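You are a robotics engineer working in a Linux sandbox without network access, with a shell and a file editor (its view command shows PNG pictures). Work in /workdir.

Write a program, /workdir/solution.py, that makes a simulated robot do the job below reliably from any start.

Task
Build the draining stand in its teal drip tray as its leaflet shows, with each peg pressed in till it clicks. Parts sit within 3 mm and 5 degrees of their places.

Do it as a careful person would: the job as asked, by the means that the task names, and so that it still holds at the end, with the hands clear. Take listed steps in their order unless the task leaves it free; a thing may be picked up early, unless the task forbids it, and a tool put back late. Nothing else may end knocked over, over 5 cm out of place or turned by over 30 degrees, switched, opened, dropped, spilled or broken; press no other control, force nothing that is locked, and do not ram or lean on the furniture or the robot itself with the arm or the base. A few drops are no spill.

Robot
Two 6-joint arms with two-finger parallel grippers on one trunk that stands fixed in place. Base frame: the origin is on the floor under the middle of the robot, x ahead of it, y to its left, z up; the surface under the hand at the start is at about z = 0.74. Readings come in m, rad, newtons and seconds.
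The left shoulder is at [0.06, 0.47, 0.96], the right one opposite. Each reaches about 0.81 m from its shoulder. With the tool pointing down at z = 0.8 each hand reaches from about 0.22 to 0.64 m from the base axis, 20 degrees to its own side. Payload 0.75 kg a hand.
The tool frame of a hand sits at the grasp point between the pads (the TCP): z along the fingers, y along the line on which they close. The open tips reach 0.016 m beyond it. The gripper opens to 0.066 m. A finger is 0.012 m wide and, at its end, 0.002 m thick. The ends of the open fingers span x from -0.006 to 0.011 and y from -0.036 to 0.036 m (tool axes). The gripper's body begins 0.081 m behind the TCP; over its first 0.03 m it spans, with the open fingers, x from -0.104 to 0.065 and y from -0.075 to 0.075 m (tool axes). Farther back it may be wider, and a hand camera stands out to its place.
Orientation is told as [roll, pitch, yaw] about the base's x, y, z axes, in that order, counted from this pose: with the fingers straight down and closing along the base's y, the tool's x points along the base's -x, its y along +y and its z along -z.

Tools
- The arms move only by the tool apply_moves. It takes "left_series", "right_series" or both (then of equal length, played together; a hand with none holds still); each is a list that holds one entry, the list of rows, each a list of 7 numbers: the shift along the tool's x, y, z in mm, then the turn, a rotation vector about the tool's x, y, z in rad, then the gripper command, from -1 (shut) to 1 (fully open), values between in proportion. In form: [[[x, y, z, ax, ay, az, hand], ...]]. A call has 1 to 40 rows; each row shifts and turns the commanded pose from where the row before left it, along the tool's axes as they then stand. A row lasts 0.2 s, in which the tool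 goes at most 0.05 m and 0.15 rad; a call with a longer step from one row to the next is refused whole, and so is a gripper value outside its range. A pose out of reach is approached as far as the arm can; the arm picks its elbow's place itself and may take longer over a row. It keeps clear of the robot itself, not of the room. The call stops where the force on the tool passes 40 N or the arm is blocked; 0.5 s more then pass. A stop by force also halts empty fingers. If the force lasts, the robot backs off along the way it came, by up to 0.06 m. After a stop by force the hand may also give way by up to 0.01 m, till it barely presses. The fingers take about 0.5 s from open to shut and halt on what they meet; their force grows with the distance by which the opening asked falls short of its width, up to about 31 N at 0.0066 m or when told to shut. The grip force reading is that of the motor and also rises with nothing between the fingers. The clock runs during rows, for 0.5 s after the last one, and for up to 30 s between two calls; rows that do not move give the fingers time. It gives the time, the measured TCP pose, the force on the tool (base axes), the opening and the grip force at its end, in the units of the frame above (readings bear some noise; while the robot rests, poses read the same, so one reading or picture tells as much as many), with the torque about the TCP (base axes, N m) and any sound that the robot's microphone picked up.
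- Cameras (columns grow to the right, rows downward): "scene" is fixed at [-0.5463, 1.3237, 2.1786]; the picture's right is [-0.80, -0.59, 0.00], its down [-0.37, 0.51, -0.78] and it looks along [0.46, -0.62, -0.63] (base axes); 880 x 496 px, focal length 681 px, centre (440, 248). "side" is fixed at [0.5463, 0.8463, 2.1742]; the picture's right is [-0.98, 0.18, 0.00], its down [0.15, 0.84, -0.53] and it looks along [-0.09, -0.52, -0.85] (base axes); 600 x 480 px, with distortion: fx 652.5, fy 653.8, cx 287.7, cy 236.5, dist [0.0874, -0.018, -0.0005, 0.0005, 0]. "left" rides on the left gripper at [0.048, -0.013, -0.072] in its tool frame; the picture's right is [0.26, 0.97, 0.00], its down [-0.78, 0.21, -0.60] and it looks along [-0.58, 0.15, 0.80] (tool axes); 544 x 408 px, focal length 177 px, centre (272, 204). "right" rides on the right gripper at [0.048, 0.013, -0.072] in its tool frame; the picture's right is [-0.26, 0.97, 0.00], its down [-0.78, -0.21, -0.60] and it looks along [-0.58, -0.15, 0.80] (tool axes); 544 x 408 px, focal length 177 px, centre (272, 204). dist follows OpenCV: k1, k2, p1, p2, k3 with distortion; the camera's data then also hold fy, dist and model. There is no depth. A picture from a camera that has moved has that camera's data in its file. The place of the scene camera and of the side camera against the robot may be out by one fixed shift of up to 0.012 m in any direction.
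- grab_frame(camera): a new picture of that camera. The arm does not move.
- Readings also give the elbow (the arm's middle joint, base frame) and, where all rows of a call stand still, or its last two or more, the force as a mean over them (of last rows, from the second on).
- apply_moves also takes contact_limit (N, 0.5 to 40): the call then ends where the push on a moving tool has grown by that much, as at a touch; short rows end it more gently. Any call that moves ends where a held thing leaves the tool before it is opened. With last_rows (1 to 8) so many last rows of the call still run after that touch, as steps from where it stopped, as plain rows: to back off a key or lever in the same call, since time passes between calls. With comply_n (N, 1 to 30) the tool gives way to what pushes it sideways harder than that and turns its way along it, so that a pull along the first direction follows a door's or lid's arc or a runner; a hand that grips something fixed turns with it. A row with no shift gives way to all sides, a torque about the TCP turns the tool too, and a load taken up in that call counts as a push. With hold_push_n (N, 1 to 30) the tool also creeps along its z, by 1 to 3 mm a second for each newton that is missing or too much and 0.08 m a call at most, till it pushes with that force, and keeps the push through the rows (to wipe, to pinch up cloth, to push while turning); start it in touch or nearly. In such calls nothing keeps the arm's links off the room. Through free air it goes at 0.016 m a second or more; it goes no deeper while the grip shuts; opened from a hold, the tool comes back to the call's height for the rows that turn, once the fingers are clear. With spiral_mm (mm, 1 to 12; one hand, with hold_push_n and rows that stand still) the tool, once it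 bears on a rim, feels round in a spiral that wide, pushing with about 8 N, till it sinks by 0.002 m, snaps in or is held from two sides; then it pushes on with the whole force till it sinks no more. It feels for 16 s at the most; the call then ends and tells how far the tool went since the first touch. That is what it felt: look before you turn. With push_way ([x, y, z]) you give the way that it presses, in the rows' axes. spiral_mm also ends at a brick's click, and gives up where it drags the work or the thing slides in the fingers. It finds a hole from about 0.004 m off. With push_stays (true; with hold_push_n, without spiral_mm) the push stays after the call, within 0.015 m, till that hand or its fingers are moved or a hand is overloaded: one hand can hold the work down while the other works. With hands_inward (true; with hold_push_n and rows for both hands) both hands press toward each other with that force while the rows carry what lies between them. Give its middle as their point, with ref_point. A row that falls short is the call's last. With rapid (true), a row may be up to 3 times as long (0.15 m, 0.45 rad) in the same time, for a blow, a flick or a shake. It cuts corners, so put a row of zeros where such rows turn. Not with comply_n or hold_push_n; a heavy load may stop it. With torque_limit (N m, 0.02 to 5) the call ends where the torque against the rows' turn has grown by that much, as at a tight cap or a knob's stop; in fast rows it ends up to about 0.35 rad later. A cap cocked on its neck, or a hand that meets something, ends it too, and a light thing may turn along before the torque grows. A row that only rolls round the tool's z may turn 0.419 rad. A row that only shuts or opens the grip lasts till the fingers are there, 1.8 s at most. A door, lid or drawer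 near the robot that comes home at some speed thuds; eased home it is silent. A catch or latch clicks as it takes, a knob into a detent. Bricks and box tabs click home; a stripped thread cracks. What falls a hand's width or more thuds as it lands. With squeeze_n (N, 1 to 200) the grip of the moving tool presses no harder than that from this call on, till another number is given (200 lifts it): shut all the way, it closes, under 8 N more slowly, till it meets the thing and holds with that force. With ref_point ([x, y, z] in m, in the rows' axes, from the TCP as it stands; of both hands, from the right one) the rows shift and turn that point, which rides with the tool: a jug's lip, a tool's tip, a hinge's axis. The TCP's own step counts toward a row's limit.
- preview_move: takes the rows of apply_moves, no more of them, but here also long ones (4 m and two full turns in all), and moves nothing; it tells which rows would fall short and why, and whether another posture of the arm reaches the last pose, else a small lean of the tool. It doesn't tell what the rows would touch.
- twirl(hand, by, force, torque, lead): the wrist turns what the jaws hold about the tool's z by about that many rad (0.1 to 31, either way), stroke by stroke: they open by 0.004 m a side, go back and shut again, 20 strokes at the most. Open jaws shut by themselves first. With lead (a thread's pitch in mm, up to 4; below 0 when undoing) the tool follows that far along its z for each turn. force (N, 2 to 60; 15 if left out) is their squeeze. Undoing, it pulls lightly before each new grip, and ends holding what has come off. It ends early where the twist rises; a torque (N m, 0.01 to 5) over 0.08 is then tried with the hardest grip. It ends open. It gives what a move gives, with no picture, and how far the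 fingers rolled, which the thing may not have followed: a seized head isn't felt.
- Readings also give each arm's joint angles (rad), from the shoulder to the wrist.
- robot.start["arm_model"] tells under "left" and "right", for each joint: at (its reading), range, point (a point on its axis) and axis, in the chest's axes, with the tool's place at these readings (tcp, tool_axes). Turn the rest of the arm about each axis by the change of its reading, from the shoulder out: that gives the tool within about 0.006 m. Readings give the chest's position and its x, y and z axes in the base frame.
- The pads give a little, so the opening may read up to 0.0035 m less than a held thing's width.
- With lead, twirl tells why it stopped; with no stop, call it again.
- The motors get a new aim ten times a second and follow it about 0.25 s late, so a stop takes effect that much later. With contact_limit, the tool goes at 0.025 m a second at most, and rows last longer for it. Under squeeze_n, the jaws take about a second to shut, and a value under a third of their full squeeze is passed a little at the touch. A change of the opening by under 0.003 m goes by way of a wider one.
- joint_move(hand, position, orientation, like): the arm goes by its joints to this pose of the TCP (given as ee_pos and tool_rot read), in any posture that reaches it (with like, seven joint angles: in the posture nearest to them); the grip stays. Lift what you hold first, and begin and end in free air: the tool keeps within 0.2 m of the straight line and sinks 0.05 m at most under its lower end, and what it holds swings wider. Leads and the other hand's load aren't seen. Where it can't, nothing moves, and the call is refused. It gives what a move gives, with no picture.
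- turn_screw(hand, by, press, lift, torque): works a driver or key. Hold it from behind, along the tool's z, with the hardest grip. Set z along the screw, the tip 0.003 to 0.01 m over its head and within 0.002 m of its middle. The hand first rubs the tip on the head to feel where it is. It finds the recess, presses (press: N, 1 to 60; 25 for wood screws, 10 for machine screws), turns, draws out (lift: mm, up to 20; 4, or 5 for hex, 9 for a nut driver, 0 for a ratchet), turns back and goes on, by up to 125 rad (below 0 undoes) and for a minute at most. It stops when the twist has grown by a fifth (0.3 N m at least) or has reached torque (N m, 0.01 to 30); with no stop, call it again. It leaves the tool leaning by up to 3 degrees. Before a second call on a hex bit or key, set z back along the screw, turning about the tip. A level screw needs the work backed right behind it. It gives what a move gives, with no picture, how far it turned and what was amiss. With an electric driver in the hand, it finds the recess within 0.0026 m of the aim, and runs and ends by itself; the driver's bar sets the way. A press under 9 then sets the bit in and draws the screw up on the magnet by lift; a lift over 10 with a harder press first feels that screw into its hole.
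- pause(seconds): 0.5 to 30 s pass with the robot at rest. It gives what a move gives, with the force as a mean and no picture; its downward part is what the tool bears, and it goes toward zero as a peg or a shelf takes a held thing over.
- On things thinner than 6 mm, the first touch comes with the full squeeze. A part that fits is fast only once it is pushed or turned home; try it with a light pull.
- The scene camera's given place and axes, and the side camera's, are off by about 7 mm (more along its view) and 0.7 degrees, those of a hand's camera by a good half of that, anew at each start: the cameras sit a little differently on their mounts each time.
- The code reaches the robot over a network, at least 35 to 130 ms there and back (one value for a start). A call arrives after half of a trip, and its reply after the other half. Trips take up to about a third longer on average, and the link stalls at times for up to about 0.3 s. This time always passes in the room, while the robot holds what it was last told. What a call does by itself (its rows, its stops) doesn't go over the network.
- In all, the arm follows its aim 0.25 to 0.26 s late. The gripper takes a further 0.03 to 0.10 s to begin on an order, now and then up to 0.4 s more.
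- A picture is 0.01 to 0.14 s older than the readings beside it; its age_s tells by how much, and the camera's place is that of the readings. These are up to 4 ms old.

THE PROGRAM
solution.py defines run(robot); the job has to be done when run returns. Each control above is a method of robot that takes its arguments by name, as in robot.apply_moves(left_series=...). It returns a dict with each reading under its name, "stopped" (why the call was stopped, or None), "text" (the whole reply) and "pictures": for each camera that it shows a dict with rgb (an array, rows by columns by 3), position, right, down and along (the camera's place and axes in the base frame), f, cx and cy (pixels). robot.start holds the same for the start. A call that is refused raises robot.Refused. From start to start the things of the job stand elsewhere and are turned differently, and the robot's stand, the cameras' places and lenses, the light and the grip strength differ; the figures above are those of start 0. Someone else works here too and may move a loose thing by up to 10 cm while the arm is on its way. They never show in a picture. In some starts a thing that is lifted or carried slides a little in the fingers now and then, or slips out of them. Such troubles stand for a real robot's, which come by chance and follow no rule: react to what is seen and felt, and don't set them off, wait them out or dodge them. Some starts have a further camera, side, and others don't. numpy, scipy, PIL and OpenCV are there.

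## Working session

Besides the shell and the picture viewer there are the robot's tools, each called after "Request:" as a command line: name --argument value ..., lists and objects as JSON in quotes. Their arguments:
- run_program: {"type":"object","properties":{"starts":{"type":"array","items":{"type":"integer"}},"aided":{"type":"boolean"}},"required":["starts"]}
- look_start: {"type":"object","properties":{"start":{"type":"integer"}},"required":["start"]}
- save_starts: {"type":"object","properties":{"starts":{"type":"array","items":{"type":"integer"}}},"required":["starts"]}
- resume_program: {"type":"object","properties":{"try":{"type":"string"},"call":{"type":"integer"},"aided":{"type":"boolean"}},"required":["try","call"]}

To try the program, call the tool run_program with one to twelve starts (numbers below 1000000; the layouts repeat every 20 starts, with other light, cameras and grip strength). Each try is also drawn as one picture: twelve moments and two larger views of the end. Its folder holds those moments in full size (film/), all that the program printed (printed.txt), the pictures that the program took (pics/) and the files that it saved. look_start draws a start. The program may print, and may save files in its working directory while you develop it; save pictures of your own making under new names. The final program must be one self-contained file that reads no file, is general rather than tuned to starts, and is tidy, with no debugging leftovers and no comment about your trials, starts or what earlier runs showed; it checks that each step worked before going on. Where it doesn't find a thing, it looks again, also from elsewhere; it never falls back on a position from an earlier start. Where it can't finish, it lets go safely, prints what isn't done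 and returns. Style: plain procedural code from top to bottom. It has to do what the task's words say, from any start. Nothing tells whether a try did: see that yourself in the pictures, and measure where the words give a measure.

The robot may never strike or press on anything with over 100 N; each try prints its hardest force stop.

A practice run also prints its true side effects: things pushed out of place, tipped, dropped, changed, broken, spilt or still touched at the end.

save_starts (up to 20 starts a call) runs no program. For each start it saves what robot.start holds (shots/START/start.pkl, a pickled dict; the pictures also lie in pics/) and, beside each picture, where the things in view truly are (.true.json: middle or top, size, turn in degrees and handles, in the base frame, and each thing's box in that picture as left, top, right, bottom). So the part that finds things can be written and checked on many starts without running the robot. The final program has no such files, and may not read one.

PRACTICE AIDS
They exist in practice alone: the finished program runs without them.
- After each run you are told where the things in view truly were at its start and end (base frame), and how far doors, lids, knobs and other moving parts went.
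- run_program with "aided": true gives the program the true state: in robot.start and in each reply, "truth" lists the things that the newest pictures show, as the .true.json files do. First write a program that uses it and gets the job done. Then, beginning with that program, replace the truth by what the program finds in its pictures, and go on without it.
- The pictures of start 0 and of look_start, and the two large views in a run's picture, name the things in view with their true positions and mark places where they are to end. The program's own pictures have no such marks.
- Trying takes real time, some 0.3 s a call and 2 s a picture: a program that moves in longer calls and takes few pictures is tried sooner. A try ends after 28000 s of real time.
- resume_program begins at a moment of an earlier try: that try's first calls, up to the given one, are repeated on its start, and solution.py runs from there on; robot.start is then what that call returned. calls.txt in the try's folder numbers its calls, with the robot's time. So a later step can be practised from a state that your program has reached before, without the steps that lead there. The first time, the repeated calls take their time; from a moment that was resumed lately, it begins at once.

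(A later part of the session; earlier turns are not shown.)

```bash
cd /workdir; cat src/p8_handling.py
```

```text
# ---------------------------------------------------------------- watching parts

BAR_IN_HAND = (0.002, 0.0007, 0.002, 0.015, 0.022, 0.008)
PEG_IN_HAND = (0.0001, 0.0007, 0.001, 0.004, 0.04, 0.006)
SLIDES = np.array([(x, 0, z, 0, turn, 0) for x in range(-3, 4) for z in range(-4, 5) for turn in range(-4, 5)])
ON_TABLE = (0.006, 0.006, 0.002, 0.004, 0.004, 0.03)
AT_REST = (0.005, 0.005, 0.002, 0.008, 0.012, 0.02)
IN_PLACE = (0.001, 0.001, 0.0005, 0.002, 0.002, 0.006)


def see_stand(views):
    """Measures anew where the tray stands, together with the bars in it."""
    found = fit(WORLD['tray'], views, ON_TABLE, (6, 4, 2, 2), WORLD['things'], seated_bars())
    note('stand', found['met'], found['marks'], difference(WORLD['tray']['pose'], found['pose']) * 1000)
    if found['met'] < 0.45 or found['marks'] < 12:
        WORLD['tray']['doubted'] = True
        raise Trouble('the tray is not where it was')
    set_tray(found['pose'])
    return found['pose']


def see_slot(slot, view):
    """Where this picture shows a slot to be, going by the tray and by the bars that the slot rests on."""
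    tray = see_stand([view])
    target, shifts = tray @ SLOTS[slot]['seat'], []
    for below in SLOTS[slot]['on']:
        bar = placed()[below]
        found = fit(dict(bar, pose=tray @ bar['seat']), [view], IN_PLACE, (3, 2, 2), things_but(bar))
        contact = carry(target, (POCKETS[below] if bar['kind'] == 'bearer' else 0, 0, 0))
        shifts.append(carry(found['pose'] @ inverse(nearest_like(bar, tray @ SLOTS[below]['seat'])), contact) - contact)
    if shifts:
        note('supports', *np.array(shifts) * 1000)
        skew = (shifts[-1] - shifts[0]) @ target[:3, 1] / (POCKETS[1] - POCKETS[0])
        target = shifted(target @ pose(turn=spin(2, skew)), np.mean(shifts, 0))
    return target


def fit_resting(part, views, others):
    if part.get('sunk'):
        return fit_standing(part, views, others)
    centre = pose(carry(inverse(part['pose']), middle(part)))
    return fit(part, views, spread_about(centre, spread_of(part, AT_REST)), (6, 4, 2, 2), others)


def see_part(part, views):
    """Measures anew where a part is. One that is not seen is lost, unless a hand holds it; there it may have swung."""
    holders, others = [arm for arm in ARMS.values() if arm['load'] is part], things_but(part)
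    poses = [part['pose']] + [tool_pose(arm) @ pose(PAD, spin(1, turn)) @ pose(-PAD) @ arm['hold']
                              for arm in holders for turn in (-0.14, -0.07, 0.07, 0.14)]
    found = max((fit_resting(dict(part, pose=T), views, others) for T in poses), key=merit)
    last = fit_resting(dict(part, pose=found['pose']), views[-1:], others) if len(views) > 1 else found
    if last['marks'] >= 20 and last['met'] > found['met'] + 0.25:
        found = last
    note('part', found['met'], found['marks'], last['met'], difference(part['pose'], found['pose']) * 1000)
    if found['met'] < 0.5 or found['marks'] < 8 or last['met'] < 0.4 and last['marks'] >= 20:
        if not holders:
            lose(part)
        raise Trouble('the %s is not where it was' % part['kind'])
    part['pose'] = found['pose']
    for arm in holders:
        arm['hold'] = inverse(tool_pose(arm)) @ part['pose']


def see_load(arm, view, sunk=None):
    """Measures how the held part sits in the fingers, where it may have slid or swung."""
    load, tool = arm['load'], tool_pose(arm, view['q'])
    is_peg = load['kind'] in PEGS
    along = arm['hold'][:3, 2 if is_peg else 0]
    between_pads = pose(PAD, spin(1, np.arctan2(along[0], along[2])))
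    pads, fits = tool @ between_pads, []
    distances = np.abs(SLIDES) @ (3 if is_peg else 1, 0, 1, 0, 1, 0)
    for far, enough in enumerate((0.8, 0.62, 0.55, 0.5, 0.4)):
        for step in SLIDES[distances == far] * (0.004, 0, 0.004, 0, 0.07, 0):
            guess = dict(load, pose=moved(pads, step) @ inverse(between_pads) @ arm['hold'], sunk=sunk)
            spread = spread_about(inverse(guess['pose']) @ pads, PEG_IN_HAND if is_peg else BAR_IN_HAND)
            found = fit(guess, [view], spread, (4, 2, 2) if is_peg else (6, 3, 2), things_but(load))
            fits.append((found['met'] * min(1, found['marks'] / 15) - 0.03 * far, found))
        rating, found = max(fits, key=lambda each: each[0])
        if rating > enough:
            note('load', far, found['met'], found['marks'], difference(arm['hold'], inverse(tool) @ found['pose']) * 1000)
            arm['hold'], load['pose'] = inverse(tool) @ found['pose'], found['pose']
            return
    raise Trouble('the %s is not seen in the hand' % load['kind'])


# ---------------------------------------------------------------- picking and handing over

def squared(part, hold):
    """The hold once the pads have drawn the part to their middle and lie flat on it."""
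    if part['kind'] in PEGS:
        across = unit(np.cross(hold[:3, 2], np.cross((0, 1, 0), hold[:3, 2])))
    else:
        across = max(hold[:3, :3].T, key=lambda axis: abs(axis[1]))
    hold = pose(PAD, rotation(np.cross(across, (0, np.sign(across[1]), 0)))) @ pose(-PAD) @ hold
    return shifted(hold, (0, -hold[1, 3], 0))


def close_on(arm, part, width):
    set_grip(arm, 0)
    note('closed', arm['opening'] * 1000, 'of', width * 1000)
    if not width - 0.005 < arm['opening'] < width + 0.003:
        set_grip(arm, width + SPARE)
        raise Trouble('the fingers missed the ' + part['kind'])
    arm.update(load=part, hold=squared(part, inverse(tool_pose(arm)) @ part['pose']), width=width)
    WORLD['click'] = False


def let_go(arm):
    arm['load'] = None
    set_grip(arm, arm['width'] + 0.008)


def close_in(arm, part, grip, way):
    """Brings the open fingers round a part in stages, and looks at it before and after each."""
    views = [look(arm)]
    see_part(part, views)
    for distance in (0.026, 0):
        glide(arm, shifted(part['pose'] @ grip, distance * way))
        views.append(look(arm))
        see_part(part, views)
    note('miss', difference(part['pose'] @ grip, tool_pose(arm)) * 1000)
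    if size((part['pose'] @ grip - tool_pose(arm))[:3, 3]) > 0.008:
        raise Trouble('the fingers did not get round the ' + part['kind'])


def pick(part, arm, tool, width):
    park(partner(arm))
    set_grip(arm, width + SPARE)
    travel(arm, joints_for(arm, shifted(tool, RISE * UP)))
    close_in(arm, part, inverse(part['pose']) @ tool, UP)
    slot = hole_under(part) if part.get('sunk') == 'hole' else None
    close_on(arm, part, width)
    part.update(home=part.get('home', part['pose']), sunk=None)
    if slot is None or draw_out(arm, slot):
        glide(arm, shifted(tool_pose(arm), RISE * UP))
        see_load(arm, look(arm))


def hand_over(giver, meeting, grip, width):
    taker, part = partner(giver), giver['load']
    park(taker)
    set_grip(taker, width + SPARE)
    travel(giver, joints_for(giver, meeting @ inverse(giver['hold'])))
    see_load(giver, look(giver))
    back = -(part['pose'] @ grip)[:3, 2]
    travel(taker, joints_for(taker, shifted(part['pose'] @ grip, RISE * back)))
    close_in(taker, part, grip, back)
    close_on(taker, part, width)
    let_go(giver)
    glide(giver, moved(tool_pose(giver), (0, 0, -RISE, 0, 0, 0)))
    park(giver)
    see_load(taker, look(taker))


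def bring(arm, targets):
    """Carries the held part to a place over the handiest of the targets, by way of the other hand if need be.
    Tells which arm then holds it, and the target's key."""
    part = arm['load']
    for handovers in (1, 2, 1, 0):
        grip = np.array([(inverse(arm['hold']), arm['width'], 0)], GRIP)
        ways = {key: rate_onward(arm, part, grip, target, handovers) for key, target in targets.items()}
        key = min(ways, key=lambda key: ways[key][0][0])
        (cost,), (first,) = ways[key]
        note('BRING', key, arm['hand'], 'cost', cost, 'handover' if first else 'direct')
        if first:
            hand_over(arm, *first)
            arm = partner(arm)
        elif np.isfinite(cost):
            tool = rate_rest(arm, dict(part, pose=targets[key]), grip, things_but(part))[1][0]
            park(partner(arm))
            travel(arm, joints_for(arm, shifted(tool, RISE * UP)))
            return arm, key
    raise Trouble('the %s cannot be brought to its place' % part['kind'])


# ---------------------------------------------------------------- setting parts in

SWINGS = (0.002, 0.002, 0.003, 0.003, 0.004)


def align(arm, slot, sunk=None):
    """Looks at the held part and at its slot, and tells the pose that the part has to reach."""
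    view = look(arm)
    see_load(arm, view, sunk)
    return nearest_like(arm['load'], see_slot(slot, view))


def land(arm, slot, target, swing):
    """Brings the held part just over its slot, looks again, and lowers it with a wiggle till it bears on something."""
    part = arm['load']
    for _ in range(3):
        glide(arm, shifted(target, (ENTRY[part['kind']] + 0.008) * UP) @ inverse(arm['hold']))
        target = align(arm, slot)
        if size(part['pose'][:2, 2]) < 0.05 and size((part['pose'] - target)[:2, 3]) < 0.005:
            break
    lower(arm, target, arm['hold'], (swing, swing, 0 if part['kind'] in PEGS else 6 * swing))


def release(arm, slot):
    ease_off(arm)
    settle(arm['load'], slot)
    let_go(arm)
    glide(arm, shifted(tool_pose(arm), RISE * UP))


def place_bar(arm, slot):
    """Lowers the held bar into its slot, anew if it lands on an edge, lets go and checks it."""
    bar, target = arm['load'], align(arm, slot)
    for swing in SWINGS:
        land(arm, slot, target, swing)
        target = align(arm, slot)
        note('HEIGHT', difference(target, bar['pose']) * 1000, 'F', bearing(arm))
        if (bar['pose'] - target)[2, 3] < AT_BOTTOM:
            bar['unchecked'] = True
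            release(arm, slot)
            return check_bar(bar, [look(arm)])
        ease_off(arm)
    raise Trouble('the %s does not go into its place' % bar['kind'])


def check_bar(bar, views):
    """Keeps a bar that was set down as placed only if the pictures show it seated."""
    target = see_stand(views) @ SLOTS[bar['slot']]['seat']
    slot, bar['unchecked'] = bar.pop('slot'), False
    found = fit_resting(bar, views, things_but(bar))
    note('SEATED', slot, misfit(found, target) * 1000, difference(nearest_like(found, target), found['pose']) * 1000)
    if found['met'] < 0.5:
        lose(bar)
        raise Trouble('the %s is not seen in its place' % bar['kind'])
    bar['pose'] = found['pose']
    if misfit(bar, target) > 0.0045:
        raise Trouble('the %s is not seated' % bar['kind'])
    bar['pose'] = nearest_like(bar, flat_pose(*bar['pose'][:2, 3], slot_pose(slot)[2, 3], heading(bar['pose'])))
    settle(bar, slot)


def draw_out(arm, slot):
    """Lifts the held peg a little and tells whether it comes free. If its rail comes along, the peg sticks in its
    hole: it is put back and let go."""
    peg, rail, start = arm['load'], placed()[SLOTS[slot]['on'][0]], tool_pose(arm)
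    hole = pose(carry(inverse(rail['pose']), slot_pose(slot)[:3, 3]))
    glide(arm, shifted(start, 0.009 * UP))
    view, rise = look(arm), (tool_pose(arm) - start)[2, 3]
    stays = fit(rail, [view], IN_PLACE, (4, 2, 2), things_but(rail))
    hanging = [dict(rail, pose=moved(rail['pose'] @ hole, (0, 0, rise, 0, slope, 0)) @ inverse(hole)) for slope in (-0.04, 0, 0.04)]
    hangs = max((fit(guess, [view], spread_about(hole, (0.001, 0.001, 0.001, 0.02, 0.03, 0.01)), (4, 2, 2), things_but(rail))
                 for guess in hanging), key=lambda found: found['met'])
    lifted = (hangs['pose'] @ hole - stays['pose'] @ hole)[2, 3]
    note('DRAW', 'rise', rise * 1000, 'stays', stays['met'], stays['marks'], 'hangs', hangs['met'], hangs['marks'], lifted * 1000)
    if hangs['met'] < stays['met'] + 0.15 or lifted < rise / 2:
        return True
    lower(arm, start @ arm['hold'], arm['hold'], (0.001, 0.001, 0))
    peg['clicked'] = WORLD['click'] or peg['tried'].count(slot) > 1
    release(arm, slot)
    return False


def sighted_level(arm, slot):
    """How high the held peg's tip stands over the bottom of its hole, and the pose that it has down there."""
    peg, target = arm['load'], align(arm, slot, 'hole')
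    note('HEIGHT', (peg['pose'] - target)[:3, 3] * 1000, 'tilt', peg['pose'][:2, 2] * 1000, 'F', bearing(arm), 'click', WORLD['click'])
    return (peg['pose'] - target)[2, 3], target


def place_peg(arm, slot):
    """Sets the held peg into a hole and presses it, anew if it lands on the rim. It is let go if it clicks or sticks
    halfway, and drawn out again if it has dropped to the bottom without a click."""
    peg, target = arm['load'], align(arm, slot)
    for swing in SWINGS:
        WORLD['click'] = False
        land(arm, slot, target, swing)
        ease_off(arm)
        level, target = sighted_level(arm, slot)
        if level < ON_RIM and not WORLD['click']:
            gripped = carry(inverse(arm['hold']), PAD)[2] * UP
            press(arm, carry(arm['hold'], gripped), carry(target, gripped), range(7, 20 if level > AT_BOTTOM else 14, 3))
            if not WORLD['click']:
                level, target = sighted_level(arm, slot)
        note('PEG', peg['number'], 'slot', slot, 'level', level * 1000, 'click', WORLD['click'])
        if WORLD['click'] or AT_BOTTOM < level < IN_HOLE:
            peg['clicked'] = WORLD['click']
            return release(arm, slot)
        if level <= AT_BOTTOM:
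            peg['tried'].append(slot)
            if draw_out(arm, slot):
                glide(arm, shifted(tool_pose(arm), RISE * UP))
            return
        glide(arm, shifted(tool_pose(arm), 0.008 * UP))
    raise Trouble('the %s does not go into its hole' % peg['kind'])


def press_home(peg):
    """Presses with the fingertips on the head of a peg that stands in a hole. One that lies at the bottom without
    a click, or has withstood three presses, is left to be picked up again."""
    slot, length, ways = peg['slot'], PEGS[peg['kind']], []
    for arm in ARMS.values():
        costs, tools = rate_rest(arm, dict(peg, pose=slot_pose(slot)), PRESSES[peg['kind']], things_but(peg))
        costs += 0.3 * np.abs(joints_for(arm, tools) - arm['q']).sum(1)
        ways.append((costs.min(), arm, tools[costs.argmin()]))
    cost, arm, tool = min(ways, key=lambda way: way[0])
    if not np.isfinite(cost):
        raise Trouble('no hand can press on the ' + peg['kind'])
    park(partner(arm))
    set_grip(arm, 0.03)
    travel(arm, joints_for(arm, shifted(tool, 0.025 * UP)))
    view, tip = look(arm), fingertip(tool)
    home = carry(see_slot(slot, view), length * UP)
    see_part(peg, [view])
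    head = pose((*carry(peg['pose'], length * UP)[:2], home[2]), tool[:3, :3])
    set_grip(arm, 0.003)
    glide(arm, shifted(head, 0.012 * UP) @ inverse(tip))
    WORLD['click'] = False
    level = lower(arm, head, tip, (0, 0, 0))
    peg['presses'] = peg.get('presses', 0) + 1
    hardest = min(20 + 6 * peg['presses'], 35) if level > AT_BOTTOM else 20
    after = press(arm, tip[:3, 3], home, range(8, hardest + 1, 3))
    note('PRESSED', peg['number'], 'slot', slot, 'level', level * 1000, after * 1000, 'click', WORLD['click'])
    peg['clicked'] = WORLD['click']
    settle(peg, slot)
    if not peg['clicked'] and after < -AT_BOTTOM:
        lose(peg)
    elif not peg['clicked'] and (after < AT_BOTTOM or peg['presses'] % 3 == 0):
        peg['pose'][2, 3] = slot_pose(slot)[2, 3] + max(after, 0)
        peg['tried'].append(peg.pop('slot'))
    glide(arm, shifted(tool_pose(arm), 0.03 * UP))
```

```bash
cd /workdir; cat src/p9_job.py; cat src/p2_motion.py
```

```text
# ---------------------------------------------------------------- finding things, and finding them again

def look_over(points, count):
    """Pictures of the points, taken by the nearer arms from above all that may stand on the table."""
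    views = []
    for arm in ARMS.values():
        near = points[size(points - arm['shoulder']) < size(points - partner(arm)['shoulder']) + 0.1]
        if len(near) > 0.3 * len(points):
            park(partner(arm))
            views += survey(arm, near, max(3, round(count * len(near) / len(points))), 0.925)
    return views


def around(thing, reach):
    x, y, _ = middle(thing)
    return table_points((max(x - reach, 0.22), min(x + reach, 0.72)), (max(y - reach, -0.52), min(y + reach, 0.6)))


def find_tray_again():
    tray = WORLD['tray']
    views = look_over(around(tray, 0.2), 5)
    fits = []
    for guess in filter(None, (dict(tray), spot_tray(views))):
        set_tray(nearest_like(tray, guess['pose']))
        fits.append(fit(tray, views, (0.015, 0.015, 0.001, 0.002, 0.002, 0.08), (12, 8, 4, 2, 2), WORLD['things'], seated_bars()))
    set_tray(max(fits, key=lambda found: found['met'])['pose'])
    see_stand(views)
    tray['doubted'] = False


def locate(views):
    """Finds in the pictures what is lost: pegs that stand in the holder or in a hole, and parts that lie about."""
    def wanted():
        return [part['kind'] for part in WORLD['lost']]

    def take(found):
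        for each in found:
            alike = [part for part in WORLD['lost'] if part['kind'] == each['kind']]
            part = min(alike, key=lambda part: size(middle(part) - middle(each)) if 'pose' in part else 9)
            part.update(pose=each['pose'], sunk=each.get('sunk'))
            WORLD['lost'] = [other for other in WORLD['lost'] if other is not part]
            WORLD['things'].append(part)
            note('FOUND', part['kind'], middle(part) * 1000, 'met', each['met'], 'up', part['pose'][2, :3] * 10)
            if part['sunk'] and hole_under(part) is not None:
                settle(part, hole_under(part))

    if any(kind in PEGS for kind in wanted()):
        holes = [shifted(slot_pose(slot), 0.003 * UP) for kind in set(wanted()) & set(PEGS) for slot in free_slots(kind)
                 if SLOTS[slot]['on'][0] in placed()]
        take(find_standing_pegs(views, wanted(), WORLD['things'], holes))
    if wanted():
        take(find_lying(views, wanted(), WORLD['things']))


def number_pegs():
    """Numbers the pegs row by row toward the long ones, and notes where their holder stands."""
    pegs = [thing for thing in WORLD['things'] if thing['kind'] in PEGS]
    feet = np.array([peg['pose'][:2, 3] for peg in pegs])
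    centre = feet.mean(0)
    along = np.linalg.svd(feet - centre)[2][0]
    along *= np.sign(sum((foot - centre) @ along for foot, peg in zip(feet, pegs) if peg['kind'] == 'long peg'))
    order = np.argsort((feet - centre) @ (along + 0.4 * along[::-1] * (1, -1)))
    for number, i in enumerate(order):
        pegs[i]['number'] = number
    WORLD['things'].append(dict(kind='holder', pose=flat_pose(*centre, TABLE, np.arctan2(along[1], along[0]))))


def find_lost():
    """Looks for what is lost round where it was last and, if that has failed, all over the table."""
    part = WORLD['lost'][0]
    near = 'pose' in part and WORLD['streak'] % 3 != 2
    points = around(part, 0.2) if near else table_points((0.22, 0.72), (-0.52, 0.6))
    views = look_over(points, 7 if near else 16)
    if near and size(middle(part) - middle(WORLD['tray'])) < 0.2:
        see_stand(views)
    locate(views)
    if any(other is part for other in WORLD['lost']):
        raise Trouble('the %s is not found' % part['kind'])


def find_load(arm):
    """Looks at the held part anew and, if that has failed, with the tray behind it."""
    arm['hold'] = squared(arm['load'], arm['hold'])
    views = survey(arm, around(WORLD['tray'], 0.05), 1, 0.93) if WORLD['streak'] > 1 else []
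    see_load(arm, views[0] if views else look(arm))


def get_ready():
    """Finds the tray, measures the arms on it and looks over the table."""
    robot, platform = WORLD['robot'], dict(kind='platform', pose=pose((0, 0, TABLE)))
    unseen = [dict(kind='unseen back', pose=pose((0.62, 0, TABLE), spin(1, 0.3))), dict(kind='unseen side', pose=platform['pose'])]
    WORLD['things'] = [platform, *unseen]
    tray = spot_tray([make_view(robot.grab_frame(camera=name)['pictures'][name]) for name in robot.start['pictures']])
    tray = tray or spot_tray(look_over(table_points((0.22, 0.72), (-0.4, 0.4)), 6))
    if tray is None:
        raise Trouble('the tray is not found')
    unseen[0]['pose'][0, 3] = corners(tray)[:, 0].max() + 0.04
    WORLD['things'].append(tray)
    views = calibrate(tray)
    if tray['pose'][:3, 1] @ (tray['pose'][:3, 3] - ARMS['right']['shoulder']) < 0:
        tray['pose'] = tray['pose'] @ pose(turn=spin(2, np.pi))
    views += survey(ARMS['right'], table_points((0.24, 0.68), (-0.48, -0.05)), 6, 0.9)
    park(ARMS['right'])
    views += survey(ARMS['left'], table_points((0.22, 0.70), (-0.1, 0.58)), 10)
    WORLD.update(tray=tray, things=[platform, tray, find_leaflet(views) or unseen[0]],
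                 lost=[dict(kind=slot['kind'], tried=[]) for slot in SLOTS])
    locate(views)


# ---------------------------------------------------------------- the job

def next_step():
    """Does whatever is due next, going by what is known of the table."""
    if 'tray' not in WORLD:
        return get_ready()
    kind = SLOTS[unfinished()[0]]['kind']
    loaded = [arm for arm in ARMS.values() if arm['load']]
    unchecked = [part for part in placed().values() if part.get('unchecked')]
    unpressed = [part for slot, part in placed().items() if slot in unfinished()]
    if WORLD['tray'].get('doubted'):
        find_tray_again()
    elif loaded and WORLD['streak'] > 3:
        put_down(loaded[0])
    elif loaded:
        if WORLD['streak']:
            find_load(loaded[0])
        arm, slot = bring(loaded[0], targets_for(loaded[0]['load']))
        (place_peg if SLOTS[slot]['kind'] in PEGS else place_bar)(arm, slot)
    elif WORLD['lost']:
        find_lost()
    elif not any(thing['kind'] == 'holder' for thing in WORLD['things']):
        number_pegs()
    elif unchecked:
        check_bar(unchecked[0], look_over(around(unchecked[0], 0.1), 3))
    elif unpressed:
        press_home(unpressed[0])
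    else:
        parts = [thing for thing in WORLD['things'] if thing['kind'] == kind and 'slot' not in thing]
        if kind in PEGS:
            parts = [sorted(parts, key=lambda peg: peg['number'])[WORLD['setbacks'] // 3 % len(parts)]]
        pick(*plan_pick(parts))


def recover():
    """Brings both hands to a safe state after a step has failed. A peg that may stick in a hole is left there."""
    feel_loads()
    for arm in ARMS.values():
        if arm['load'] and arm['load']['kind'] in PEGS and hole_under(arm['load']) is not None:
            arm['load']['clicked'] = WORLD['click']
            release(arm, hole_under(arm['load']))
        elif not arm['load'] and arm['opening'] > 0.005:
            set_grip(arm, (arm['grip'] + 1) * WIDEST / 2)
    for arm in sorted(ARMS.values(), key=lambda arm: arm['load'] is not None):
        back_off(arm)


def put_down(arm):
    """Sets the held part down where it was first picked up or, failing that, straight below."""
    part = arm['load']
    over_home = attempt(lambda: bring(arm, {'home': part['home']}))
    for arm in ARMS.values():
        if arm['load']:
            tools = shifted(tool_pose(arm), np.arange(0, 0.3, 0.005)[:, None] * -UP)
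            clear = np.cumprod(clearance(arm, joints_for(arm, tools)) > 0.005)
            glide(arm, tools[max(clear.sum() - 1, 0)])
            goal = nearest_like(part, part['home']) if over_home else shifted(part['pose'], -0.06 * UP)
            lower(arm, goal, arm['hold'], (0.002, 0.002, 0))
            let_go(arm)
            back_off(arm)
            lose(part)


def attempt(step):
    """Tells whether a step went through; if not, prints why."""
    try:
        step()
        return True
    except (Trouble, WORLD['robot'].Refused) as trouble:
        print('Setback:', trouble)
        return False


def inspect():
    """Looks at the stand from a few places and prints what is not seen in its place."""
    views = look_over(around(WORLD['tray'], 0.12), 4)
    tray = see_stand(views)
    for slot, part in placed().items():
        found = fit_resting(part, views, things_but(part))
        note('FINAL', slot, misfit(found, tray @ SLOTS[slot]['seat']) * 1000)
        if found['met'] < 0.4 or misfit(found, tray @ SLOTS[slot]['seat']) > 0.005:
            print('A %s is not seen in its place.' % part['kind'])


def run(robot):
    WORLD.clear()
    WORLD.update(robot=robot, chance=np.random.default_rng(1), things=[], lost=[], click=False, setbacks=0, streak=0)
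    ARMS.update({hand: new_arm(robot.start, hand) for hand in HANDS})
    work()


def work():
    for _ in range(150):
        left = len(unfinished())
        if left == 0 or WORLD['setbacks'] > 14:
            break
        if attempt(next_step):
            WORLD.update(streak=0, setbacks=0 if len(unfinished()) < left else WORLD['setbacks'])
        else:
            WORLD.update(streak=WORLD['streak'] + 1, setbacks=WORLD['setbacks'] + 1)
            attempt(recover) or attempt(recover)
    for arm in ARMS.values():
        if arm['load']:
            attempt(lambda: put_down(arm))
    if unfinished():
        print('Not done:', ', '.join(SLOTS[slot]['kind'] for slot in unfinished()))
    elif attempt(inspect):
        print('The stand is built, and every peg has clicked.')
    for arm in ARMS.values():
        attempt(lambda: park(arm))


# ---------------------------------------------------------------- keeping clear

def finger_points():
    """Points on the surface of the finger at +y, with its inner face at y = 0."""
    points = []
    for z, near, far, thick in FINGER_CUTS:
        across = np.linspace(near, far, 2 + int((far - near) / 0.011))
        points += [(x, thick, z) for x in across] + [(x, y, z) for x in (near, far) for y in (0, thick / 2)]
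    return np.c_[points, np.zeros(len(points))]


FINGER_CUTS = np.array([(16, -4, 9, 3), (8, -6, 11, 5), (0, -8, 12, 10), (-10, -11, 14.5, 14.5),
                        (-20, -16, 16, 20), (-30, -19, 19, 23), (-40, -23, 23, 26.5), (-50, -26, 28, 27),
                        (-60, -22, 22, 30), (-70, -21, 21, 30)]) / 1000
FINGER = finger_points()
FINGER_BALLS = np.array([(2.5, 2, 10, 9), (1, 6, -5, 14), (0, 11, -25, 21), (0, 14, -50, 28)]) / 1000
PALM = np.array([(x, y, -85, 20) for x in (-22, 9) for y in range(-63, 64, 21)]
                + [(47, y, -82, 21) for y in (-13, 13)]
                + [(x, y, -107, 25) for x in (-50, -72, -94) for y in (-14, 14)]
                + [(0, 0, z, 45) for z in (-125, -160, -200)]) / 1000
WIDEST = 0.066
AMPLE = 0.04


def hand_balls(opening, finger=FINGER):
    """The hand as balls (x, y, z, radius) in its own axes."""
    finger = finger + (0, opening / 2, 0, 0)
    return np.vstack([finger, finger * (1, -1, 1, 1), PALM])


def load_balls(kind, hold):
    """A held part as balls along its length."""
    low, high = SHAPES[kind]['bounds']
    axis = np.eye(3)[np.argmax(high - low)]
    radius = PEG_RADIUS if kind in PEGS else 0.016
    line = (low + high) / 2 + np.linspace(-1, 1, 17)[:, None] * axis * ((high - low).max() / 2 - radius / 2)
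    return np.c_[carry(hold, line), np.full(len(line), radius)]


def arm_balls(arm, q, balls):
    """Centres and radii of the given balls of the hand and of balls along the arm."""
    tool, _, pivots = chain(arm, q)
    share = np.linspace(0.2, 1, 5)[:, None]
    links = [pivots[..., i:i + 1, :] * (1 - share) + pivots[..., i + 1:i + 2, :] * share for i in (1, 2)]
    return np.concatenate([carry(tool, balls[:, :3]), *links], -2), np.r_[balls[:, 3], np.full(10, 0.05)]


def ball_gaps(centres, radii, other_centres, other_radii):
    squares = ((centres ** 2).sum(-1)[..., :, None] + (other_centres ** 2).sum(-1)[..., None, :]
               - 2 * centres @ np.swapaxes(other_centres, -1, -2))
    return (np.sqrt(np.maximum(squares, 0)) - radii[:, None] - other_radii).min((-1, -2))


def box_gaps(thing, points):
    points, gaps = carry(inverse(thing['pose']), points), np.inf
    for low, high in SHAPES[thing['kind']]['solids']:
        beyond = np.abs(points - (low + high) / 2) - (high - low) / 2
        gaps = np.minimum(gaps, size(np.maximum(beyond, 0)) + np.minimum(beyond.max(-1), 0))
    return gaps


def corners(thing):
    low, high = SHAPES[thing['kind']]['bounds']
    return carry(thing['pose'], np.where(np.indices((2, 2, 2)).reshape(3, -1).T, high, low))


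def room_gaps(tools, balls, things):
    """For each pose of the tool, the least distance of its balls from the table and the things."""
    centres, radii = carry(tools, balls[:, :3]), balls[:, 3]
    low, high = (centres - radii[:, None]).min(1), (centres + radii[:, None]).max(1)
    gaps = np.minimum((centres[..., 2] - radii - MAT * (radii > 0.018)).min(1) - TABLE, AMPLE)
    for thing in things:
        box = corners(thing)
        near = ((low < box.max(0) + AMPLE) & (high > box.min(0) - AMPLE)).all(1)
        if near.any():
            gaps[near] = np.minimum(gaps[near], (box_gaps(thing, centres[near]) - radii).min(1))
    return gaps


def partner(arm):
    return ARMS[HANDS[1 - HANDS.index(arm['hand'])]]


def things_but(*excepted):
    return [thing for thing in WORLD['things'] if not any(thing is other for other in excepted)]


def clearance(arm, q):
    """For each posture, the least distance of the arm and its load from all else."""
    load = [load_balls(arm['load']['kind'], arm['hold'])] if arm['load'] else []
    gaps = room_gaps(tool_pose(arm, q), np.vstack([hand_balls(arm['opening']), *load]), things_but(arm['load']))
    other = partner(arm)
    own = arm_balls(arm, q, np.vstack([hand_balls(arm['opening'], FINGER_BALLS), *load]))
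    between = ball_gaps(*own, *arm_balls(other, other['q'], hand_balls(other['opening'], FINGER_BALLS)))
    behind_elbow = 0.11 + (arm['lengths'][1] * np.cos(q[:, 1]) + 0.06 * np.sin(q[:, 1])) * np.abs(np.sin(q[:, 0]))
    return np.min([gaps, between, behind_elbow], 0)


def joint_line(start, goal):
    return np.linspace(start, goal, 2 + int(np.abs(goal - start).max() / 0.025))


def find_route(arm, goal):
    """The shortest of many routes by the joints that keeps clear, as its corners; or None."""
    start, chance = arm['q'], WORLD['chance']
    ends = np.array([start, goal])
    end_gaps, end_places = clearance(arm, ends), tool_pose(arm, ends)[:, :3, 3]
    if end_gaps[1] < -0.004:
        return None
    raised = [ends - (0, rise, -rise * bend, 0, 0, 0) for rise in (0.1, 0.2, 0.35, 0.5) for bend in (0.0, 0.7)]
    routes = [[]] + [[via[0]] for via in raised] + [[via[1]] for via in raised] + raised
    for count in (1, 2):
        shares = np.sort(chance.uniform(0, 1, (120, count, 1)), axis=1)
        routes += list(start + shares * (goal - start) + chance.normal(
            (0, -0.3, 0.2, 0, 0, 0), (0.2, 0.2, 0.3, 0.3, 0.3, 0.5), (120, count, 6)))
    routes = [np.array([start, *vias, goal]) for vias in routes if all(room(via) > -0.02 for via in vias)]
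    for route in sorted(routes, key=lambda r: size(np.diff(r, axis=0) * (1, 1, 0.7, 0.3, 0.3, 0.2)).sum()):
        path = np.vstack([joint_line(a, b) for a, b in zip(route, route[1:])])
        away = size(tool_pose(arm, path)[:, None, :3, 3] - end_places)
        needed = np.minimum((end_gaps - 0.004 + 0.15 * away).min(1), 0.028)
        if all((clearance(arm, path[part]) > needed[part]).all() for part in (slice(2, None, 5), slice(None))):
            return route
    return None


# ---------------------------------------------------------------- moving

class Trouble(Exception):
    """A step did not work and has to be begun anew."""


RISE = 0.05
STRIDE = 0.003
SCATTER = np.array([0.0012, 0.0025, 0.005, 0.003, 0.004, 0.003])


def lag(arm, q):
    """The joints' sag under the arm's weight, and the half width of their friction's dead band."""
    _, upper, fore, _, _, palm = arm['lengths']
    tool = tool_pose(arm, q)
    upper, fore = upper * np.cos(q[..., 1]), fore * np.cos(q[..., 1] + q[..., 2])
    palm = palm * (tool[..., 0, 2] * np.cos(q[..., 0]) + tool[..., 1, 2] * np.sin(q[..., 0]))
    sag, band = np.zeros(q.shape), np.zeros(q.shape) + arm['band']
    sag[..., 1], sag[..., 2] = -0.055 * upper - 0.028 * fore - 0.020 * palm, -0.035 * fore
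    band[..., 1] += 0.03 * (upper + 0.6 * fore + 0.3 * palm)
    return sag, band


def listen(reply):
    WORLD['click'] |= any(sound in reply.get('heard', '') for sound in ('snap', 'click'))
    return reply


def send(arm, steps):
    """Plays steps of the tool (shifts and turns) and takes the readings."""
    rows = np.c_[steps * (1000, 1000, 1000, 1, 1, 1), np.full(len(steps), arm['grip'])]
    reply = listen(WORLD['robot'].apply_moves(**{arm['hand'] + '_series': [rows.tolist()]}))
    for each in ARMS.values():
        take_reading(each, reply)
        if each['load']:
            each['load']['pose'] = tool_pose(each) @ each['hold']
    hindrance = reply['stopped'] or next((key for key in reply if 'out of reach' in key), None)
    if hindrance:
        arm['aim'] = arm['q'].copy()
        arm['doubt'][:, 0, 0] += 0.008 ** 2
        raise Trouble('the %s arm was stopped: %s' % (arm['hand'], hindrance))


def lose(part):
    WORLD['things'] = things_but(part)
    WORLD['lost'].append(part)
    part.pop('slot', None)
    part.pop('sunk', None)


def feel_loads():
    for arm in ARMS.values():
        if arm['load'] and arm['opening'] < arm['width'] - 0.007:
            part, arm['load'] = arm['load'], None
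            lose(part)
            raise Trouble('the %s has slipped out of the fingers' % part['kind'])


def play(arm, aims):
    """Sends the motors through a series of aims, one to a row."""
    poses = tool_pose(arm, np.vstack([arm['aim'], aims]), NO_ERRORS)
    steps = difference(poses[:-1], poses[1:])
    parts = np.ceil(np.maximum(size(steps[:, :3]) / 0.049, size(steps[:, 3:]) / 0.149) + 1e-9).astype(int)
    steps = np.repeat(steps / parts[:, None], parts, axis=0)
    for first in range(0, len(steps), 40):
        send(arm, steps[first:first + 40])
    arm['aim'] = aims[-1].copy()
    feel_loads()


def follow(arm, path, pace):
    """Leads the arm along a path of postures with its aim ahead by the dead band, and ends with the aim in the
    band's middle, where the joints do not creep. pace is the longest step. Tells which way each joint went last."""
    steps = difference(tool_pose(arm, path[:-1]), tool_pose(arm, path[1:]))
    gone = np.r_[0, np.cumsum(np.maximum(size(steps[:, :3]), 0.3 * size(steps[:, 3:])) + 1e-9)]
    count = 2 + int(np.ceil(gone[-1] / pace))
    ease = np.cumsum(np.minimum(np.minimum(np.arange(count) + 1, count - np.arange(count)), 3))
    shares = np.r_[0, ease / ease[-1], 1, 1, 1]
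    stations = np.array([np.interp(shares * gone[-1], gone, joint) for joint in path.T]).T
    ways, turned_at = [np.zeros(6)], path[0]
    for i, station in enumerate(stations[:-1]):
        ahead = stations[min(i + 2, count)] - turned_at
        ways.append(np.where(np.abs(ahead) > SCATTER / 2, np.sign(ahead), ways[-1]))
        turned_at = np.where((station - turned_at) * ways[-1] > 0, station, turned_at)
    sag, band = lag(arm, stations)
    play(arm, stations + sag + band * (ways[1:] + ways[:1]))
    return ways[-1]


def move(arm, path, pace):
    """Follows a path through free air, and learns each joint's sag and dead band from how far it missed."""
    ways = follow(arm, path, pace)
    far = np.abs(path - path[0]).max()
    for joint in np.flatnonzero(ways):
        doubt = arm['doubt'][joint] + np.diag([0.0004 + min(0.01 * far, 0.004), min(0.002 * far, 0.0005)]) ** 2
        effect = np.array([1, ways[joint]])
        gain = doubt @ effect / (effect @ doubt @ effect + SCATTER[joint] ** 2)
        sag, band = gain * (path[-1, joint] - arm['q'][joint])
        arm['aim'][joint] -= sag
        arm['band'][joint] += band
        arm['doubt'][joint] = doubt - np.outer(gain, effect @ doubt)


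def travel(arm, goal):
    route = find_route(arm, goal)
    if route is None:
        raise Trouble('the %s arm has no clear route' % arm['hand'])
    for corner in route[1:]:
        move(arm, joint_line(arm['q'], corner), 0.03 if arm['load'] else 0.04)


def straight(arm, goal):
    """The postures on the tool's straight way to the goal."""
    start = tool_pose(arm)
    way = difference(start, goal)
    path = joints_for(arm, moved(start, np.linspace(0, 1, 2 + int(size(way) / 0.012))[:, None] * way))
    if room(path).min() < min(-0.1, room(path[0]) - 0.02) or np.abs(np.diff(path, axis=0)).max() > 0.3:
        raise Trouble('the way is beyond the %s arm' % arm['hand'])
    return path


def glide(arm, goal, pace=0.008):
    move(arm, straight(arm, goal), pace)


def set_grip(arm, opening):
    arm['grip'] = float(np.clip(2 * opening / WIDEST - 1, -1, 1))
    send(arm, np.zeros((4, 6)))


def bearing(arm):
    """The upward force on the tool, without the share that comes with the elbow's friction."""
    return arm['force'][2] - 0.15 * arm['force'][:2] @ (np.cos(arm['q'][0]), np.sin(arm['q'][0]))


def steering(J):
    """The wrist's steps that shift a point along x and y and turn it about the upright."""
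    return np.vstack([np.zeros((3, 3)), np.linalg.inv(J[(0, 1, 5), 3:])])


def lower(arm, goal, point, swing):
    """Lowers a point of the tool toward its goal till it bears on something, and tells how high it then stands.
    The wrist steers and wiggles it: by swing[0] and swing[1] along the goal's x and y, by swing[2] about the upright."""
    rows = np.arange(1, 15 if any(swing) else 7)[:, None]
    fade = np.minimum(np.minimum(rows, len(rows) - rows) / 2, 1)
    aim, shortfall = None, -0.001
    for _ in range(30):
        now, J = tool_pose(arm) @ point, jacobian(arm, arm['q'], point[:3, 3])
        way = np.kron(np.eye(2), now[:3, :3]) @ difference(now, goal)
        if shortfall > 0.004 and bearing(arm) > 2 or shortfall > 0.008 or way[2] > 0.004:
            break
        wrist, down, band = steering(J), np.linalg.solve(J, (0, 0, -STRIDE, 0, 0, 0)), lag(arm, arm['q'])[1]
        if aim is None:
            aim = arm['aim'] + band * np.clip(down / 0.002, -1, 1) * (np.arange(6) < 3)
        step = down + 0.6 * wrist @ np.clip(way[[0, 1, 5]], (-0.003, -0.003, -0.02), (0.003, 0.003, 0.02))
        phases = 2 * np.pi * (rows / (7.0, 5.3, 9.1) + WORLD['chance'].uniform(size=3))
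        swings = np.sin(phases) * fade * swing @ (wrist @ spin(2, heading(goal))).T
        lead = band * np.clip(np.gradient(swings, axis=0) / 0.003, -1, 1) * (rows < len(rows))
        play(arm, aim + step * np.minimum(rows / (len(rows) - 2), 1) + swings + lead)
        aim = arm['aim']
        shortfall = max(0, 0.8 * shortfall + STRIDE - (now - tool_pose(arm) @ point)[2, 3])
    return -way[2]


def press(arm, point, spot, forces):
    """Pushes a point of the tool down harder and harder till a click is heard, while the wrist steers it over a spot.
    Tells how high above the spot it has ended."""
    posture, start, steered = arm['q'].copy(), carry(tool_pose(arm), point), np.zeros(6)
    J = jacobian(arm, posture, point)
    sag, band = lag(arm, posture)
    per_newton = -J[2] / STIFFNESS * (1, 1, 1, 0.5, 0.5, 0.5)
    for force in forces:
        now = carry(tool_pose(arm), point)
        note('  press', force, (now - spot) * 1000, 'F', bearing(arm), WORLD['click'])
        if WORLD['click'] or size((now - spot)[:2]) > 0.012 or (now - spot)[2] < -0.005:
            break
        steered += 0.6 * steering(J)[:, :2] @ np.clip((spot - now)[:2], -0.003, 0.003)
        sunk = np.linalg.solve(J, (0, 0, (now - start)[2], 0, 0, 0))
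        aim = posture + sunk + sag + band * (np.arange(6) == 1) + force * per_newton + steered
        play(arm, np.vstack([(arm['aim'] + aim) / 2, np.tile(aim, (3, 1))]))
    height = (carry(tool_pose(arm), point) - spot)[2]
    ease_off(arm)
    return height


def ease_off(arm):
    play(arm, np.tile(arm['q'] + lag(arm, arm['q'])[0], (3, 1)))


def back_off(arm):
    """Takes the hand out of close quarters by the clearest of a few straight ways."""
    tool, ways = tool_pose(arm), []
    inward = unit((arm['shoulder'] - tool[:3, 3]) * (1, 1, 0))
    for way in (UP, -tool[:3, 2], unit(UP - tool[:3, 2]), unit(2 * UP + inward), inward):
        path = joints_for(arm, shifted(tool, np.linspace(0, RISE, 11)[:, None] * way))
        if room(path).min() > min(-0.1, room(path[0]) - 0.02) and np.abs(np.diff(path, axis=0)).max() < 0.3:
            gaps = clearance(arm, path)
            ways.append((gaps.mean() + 4 * gaps[1:].min() + 0.004 * (way is UP), path))
    if ways and clearance(arm, arm['q'][None])[0] < 0.015:
        move(arm, max(ways, key=lambda way: way[0])[1], 0.008)
```

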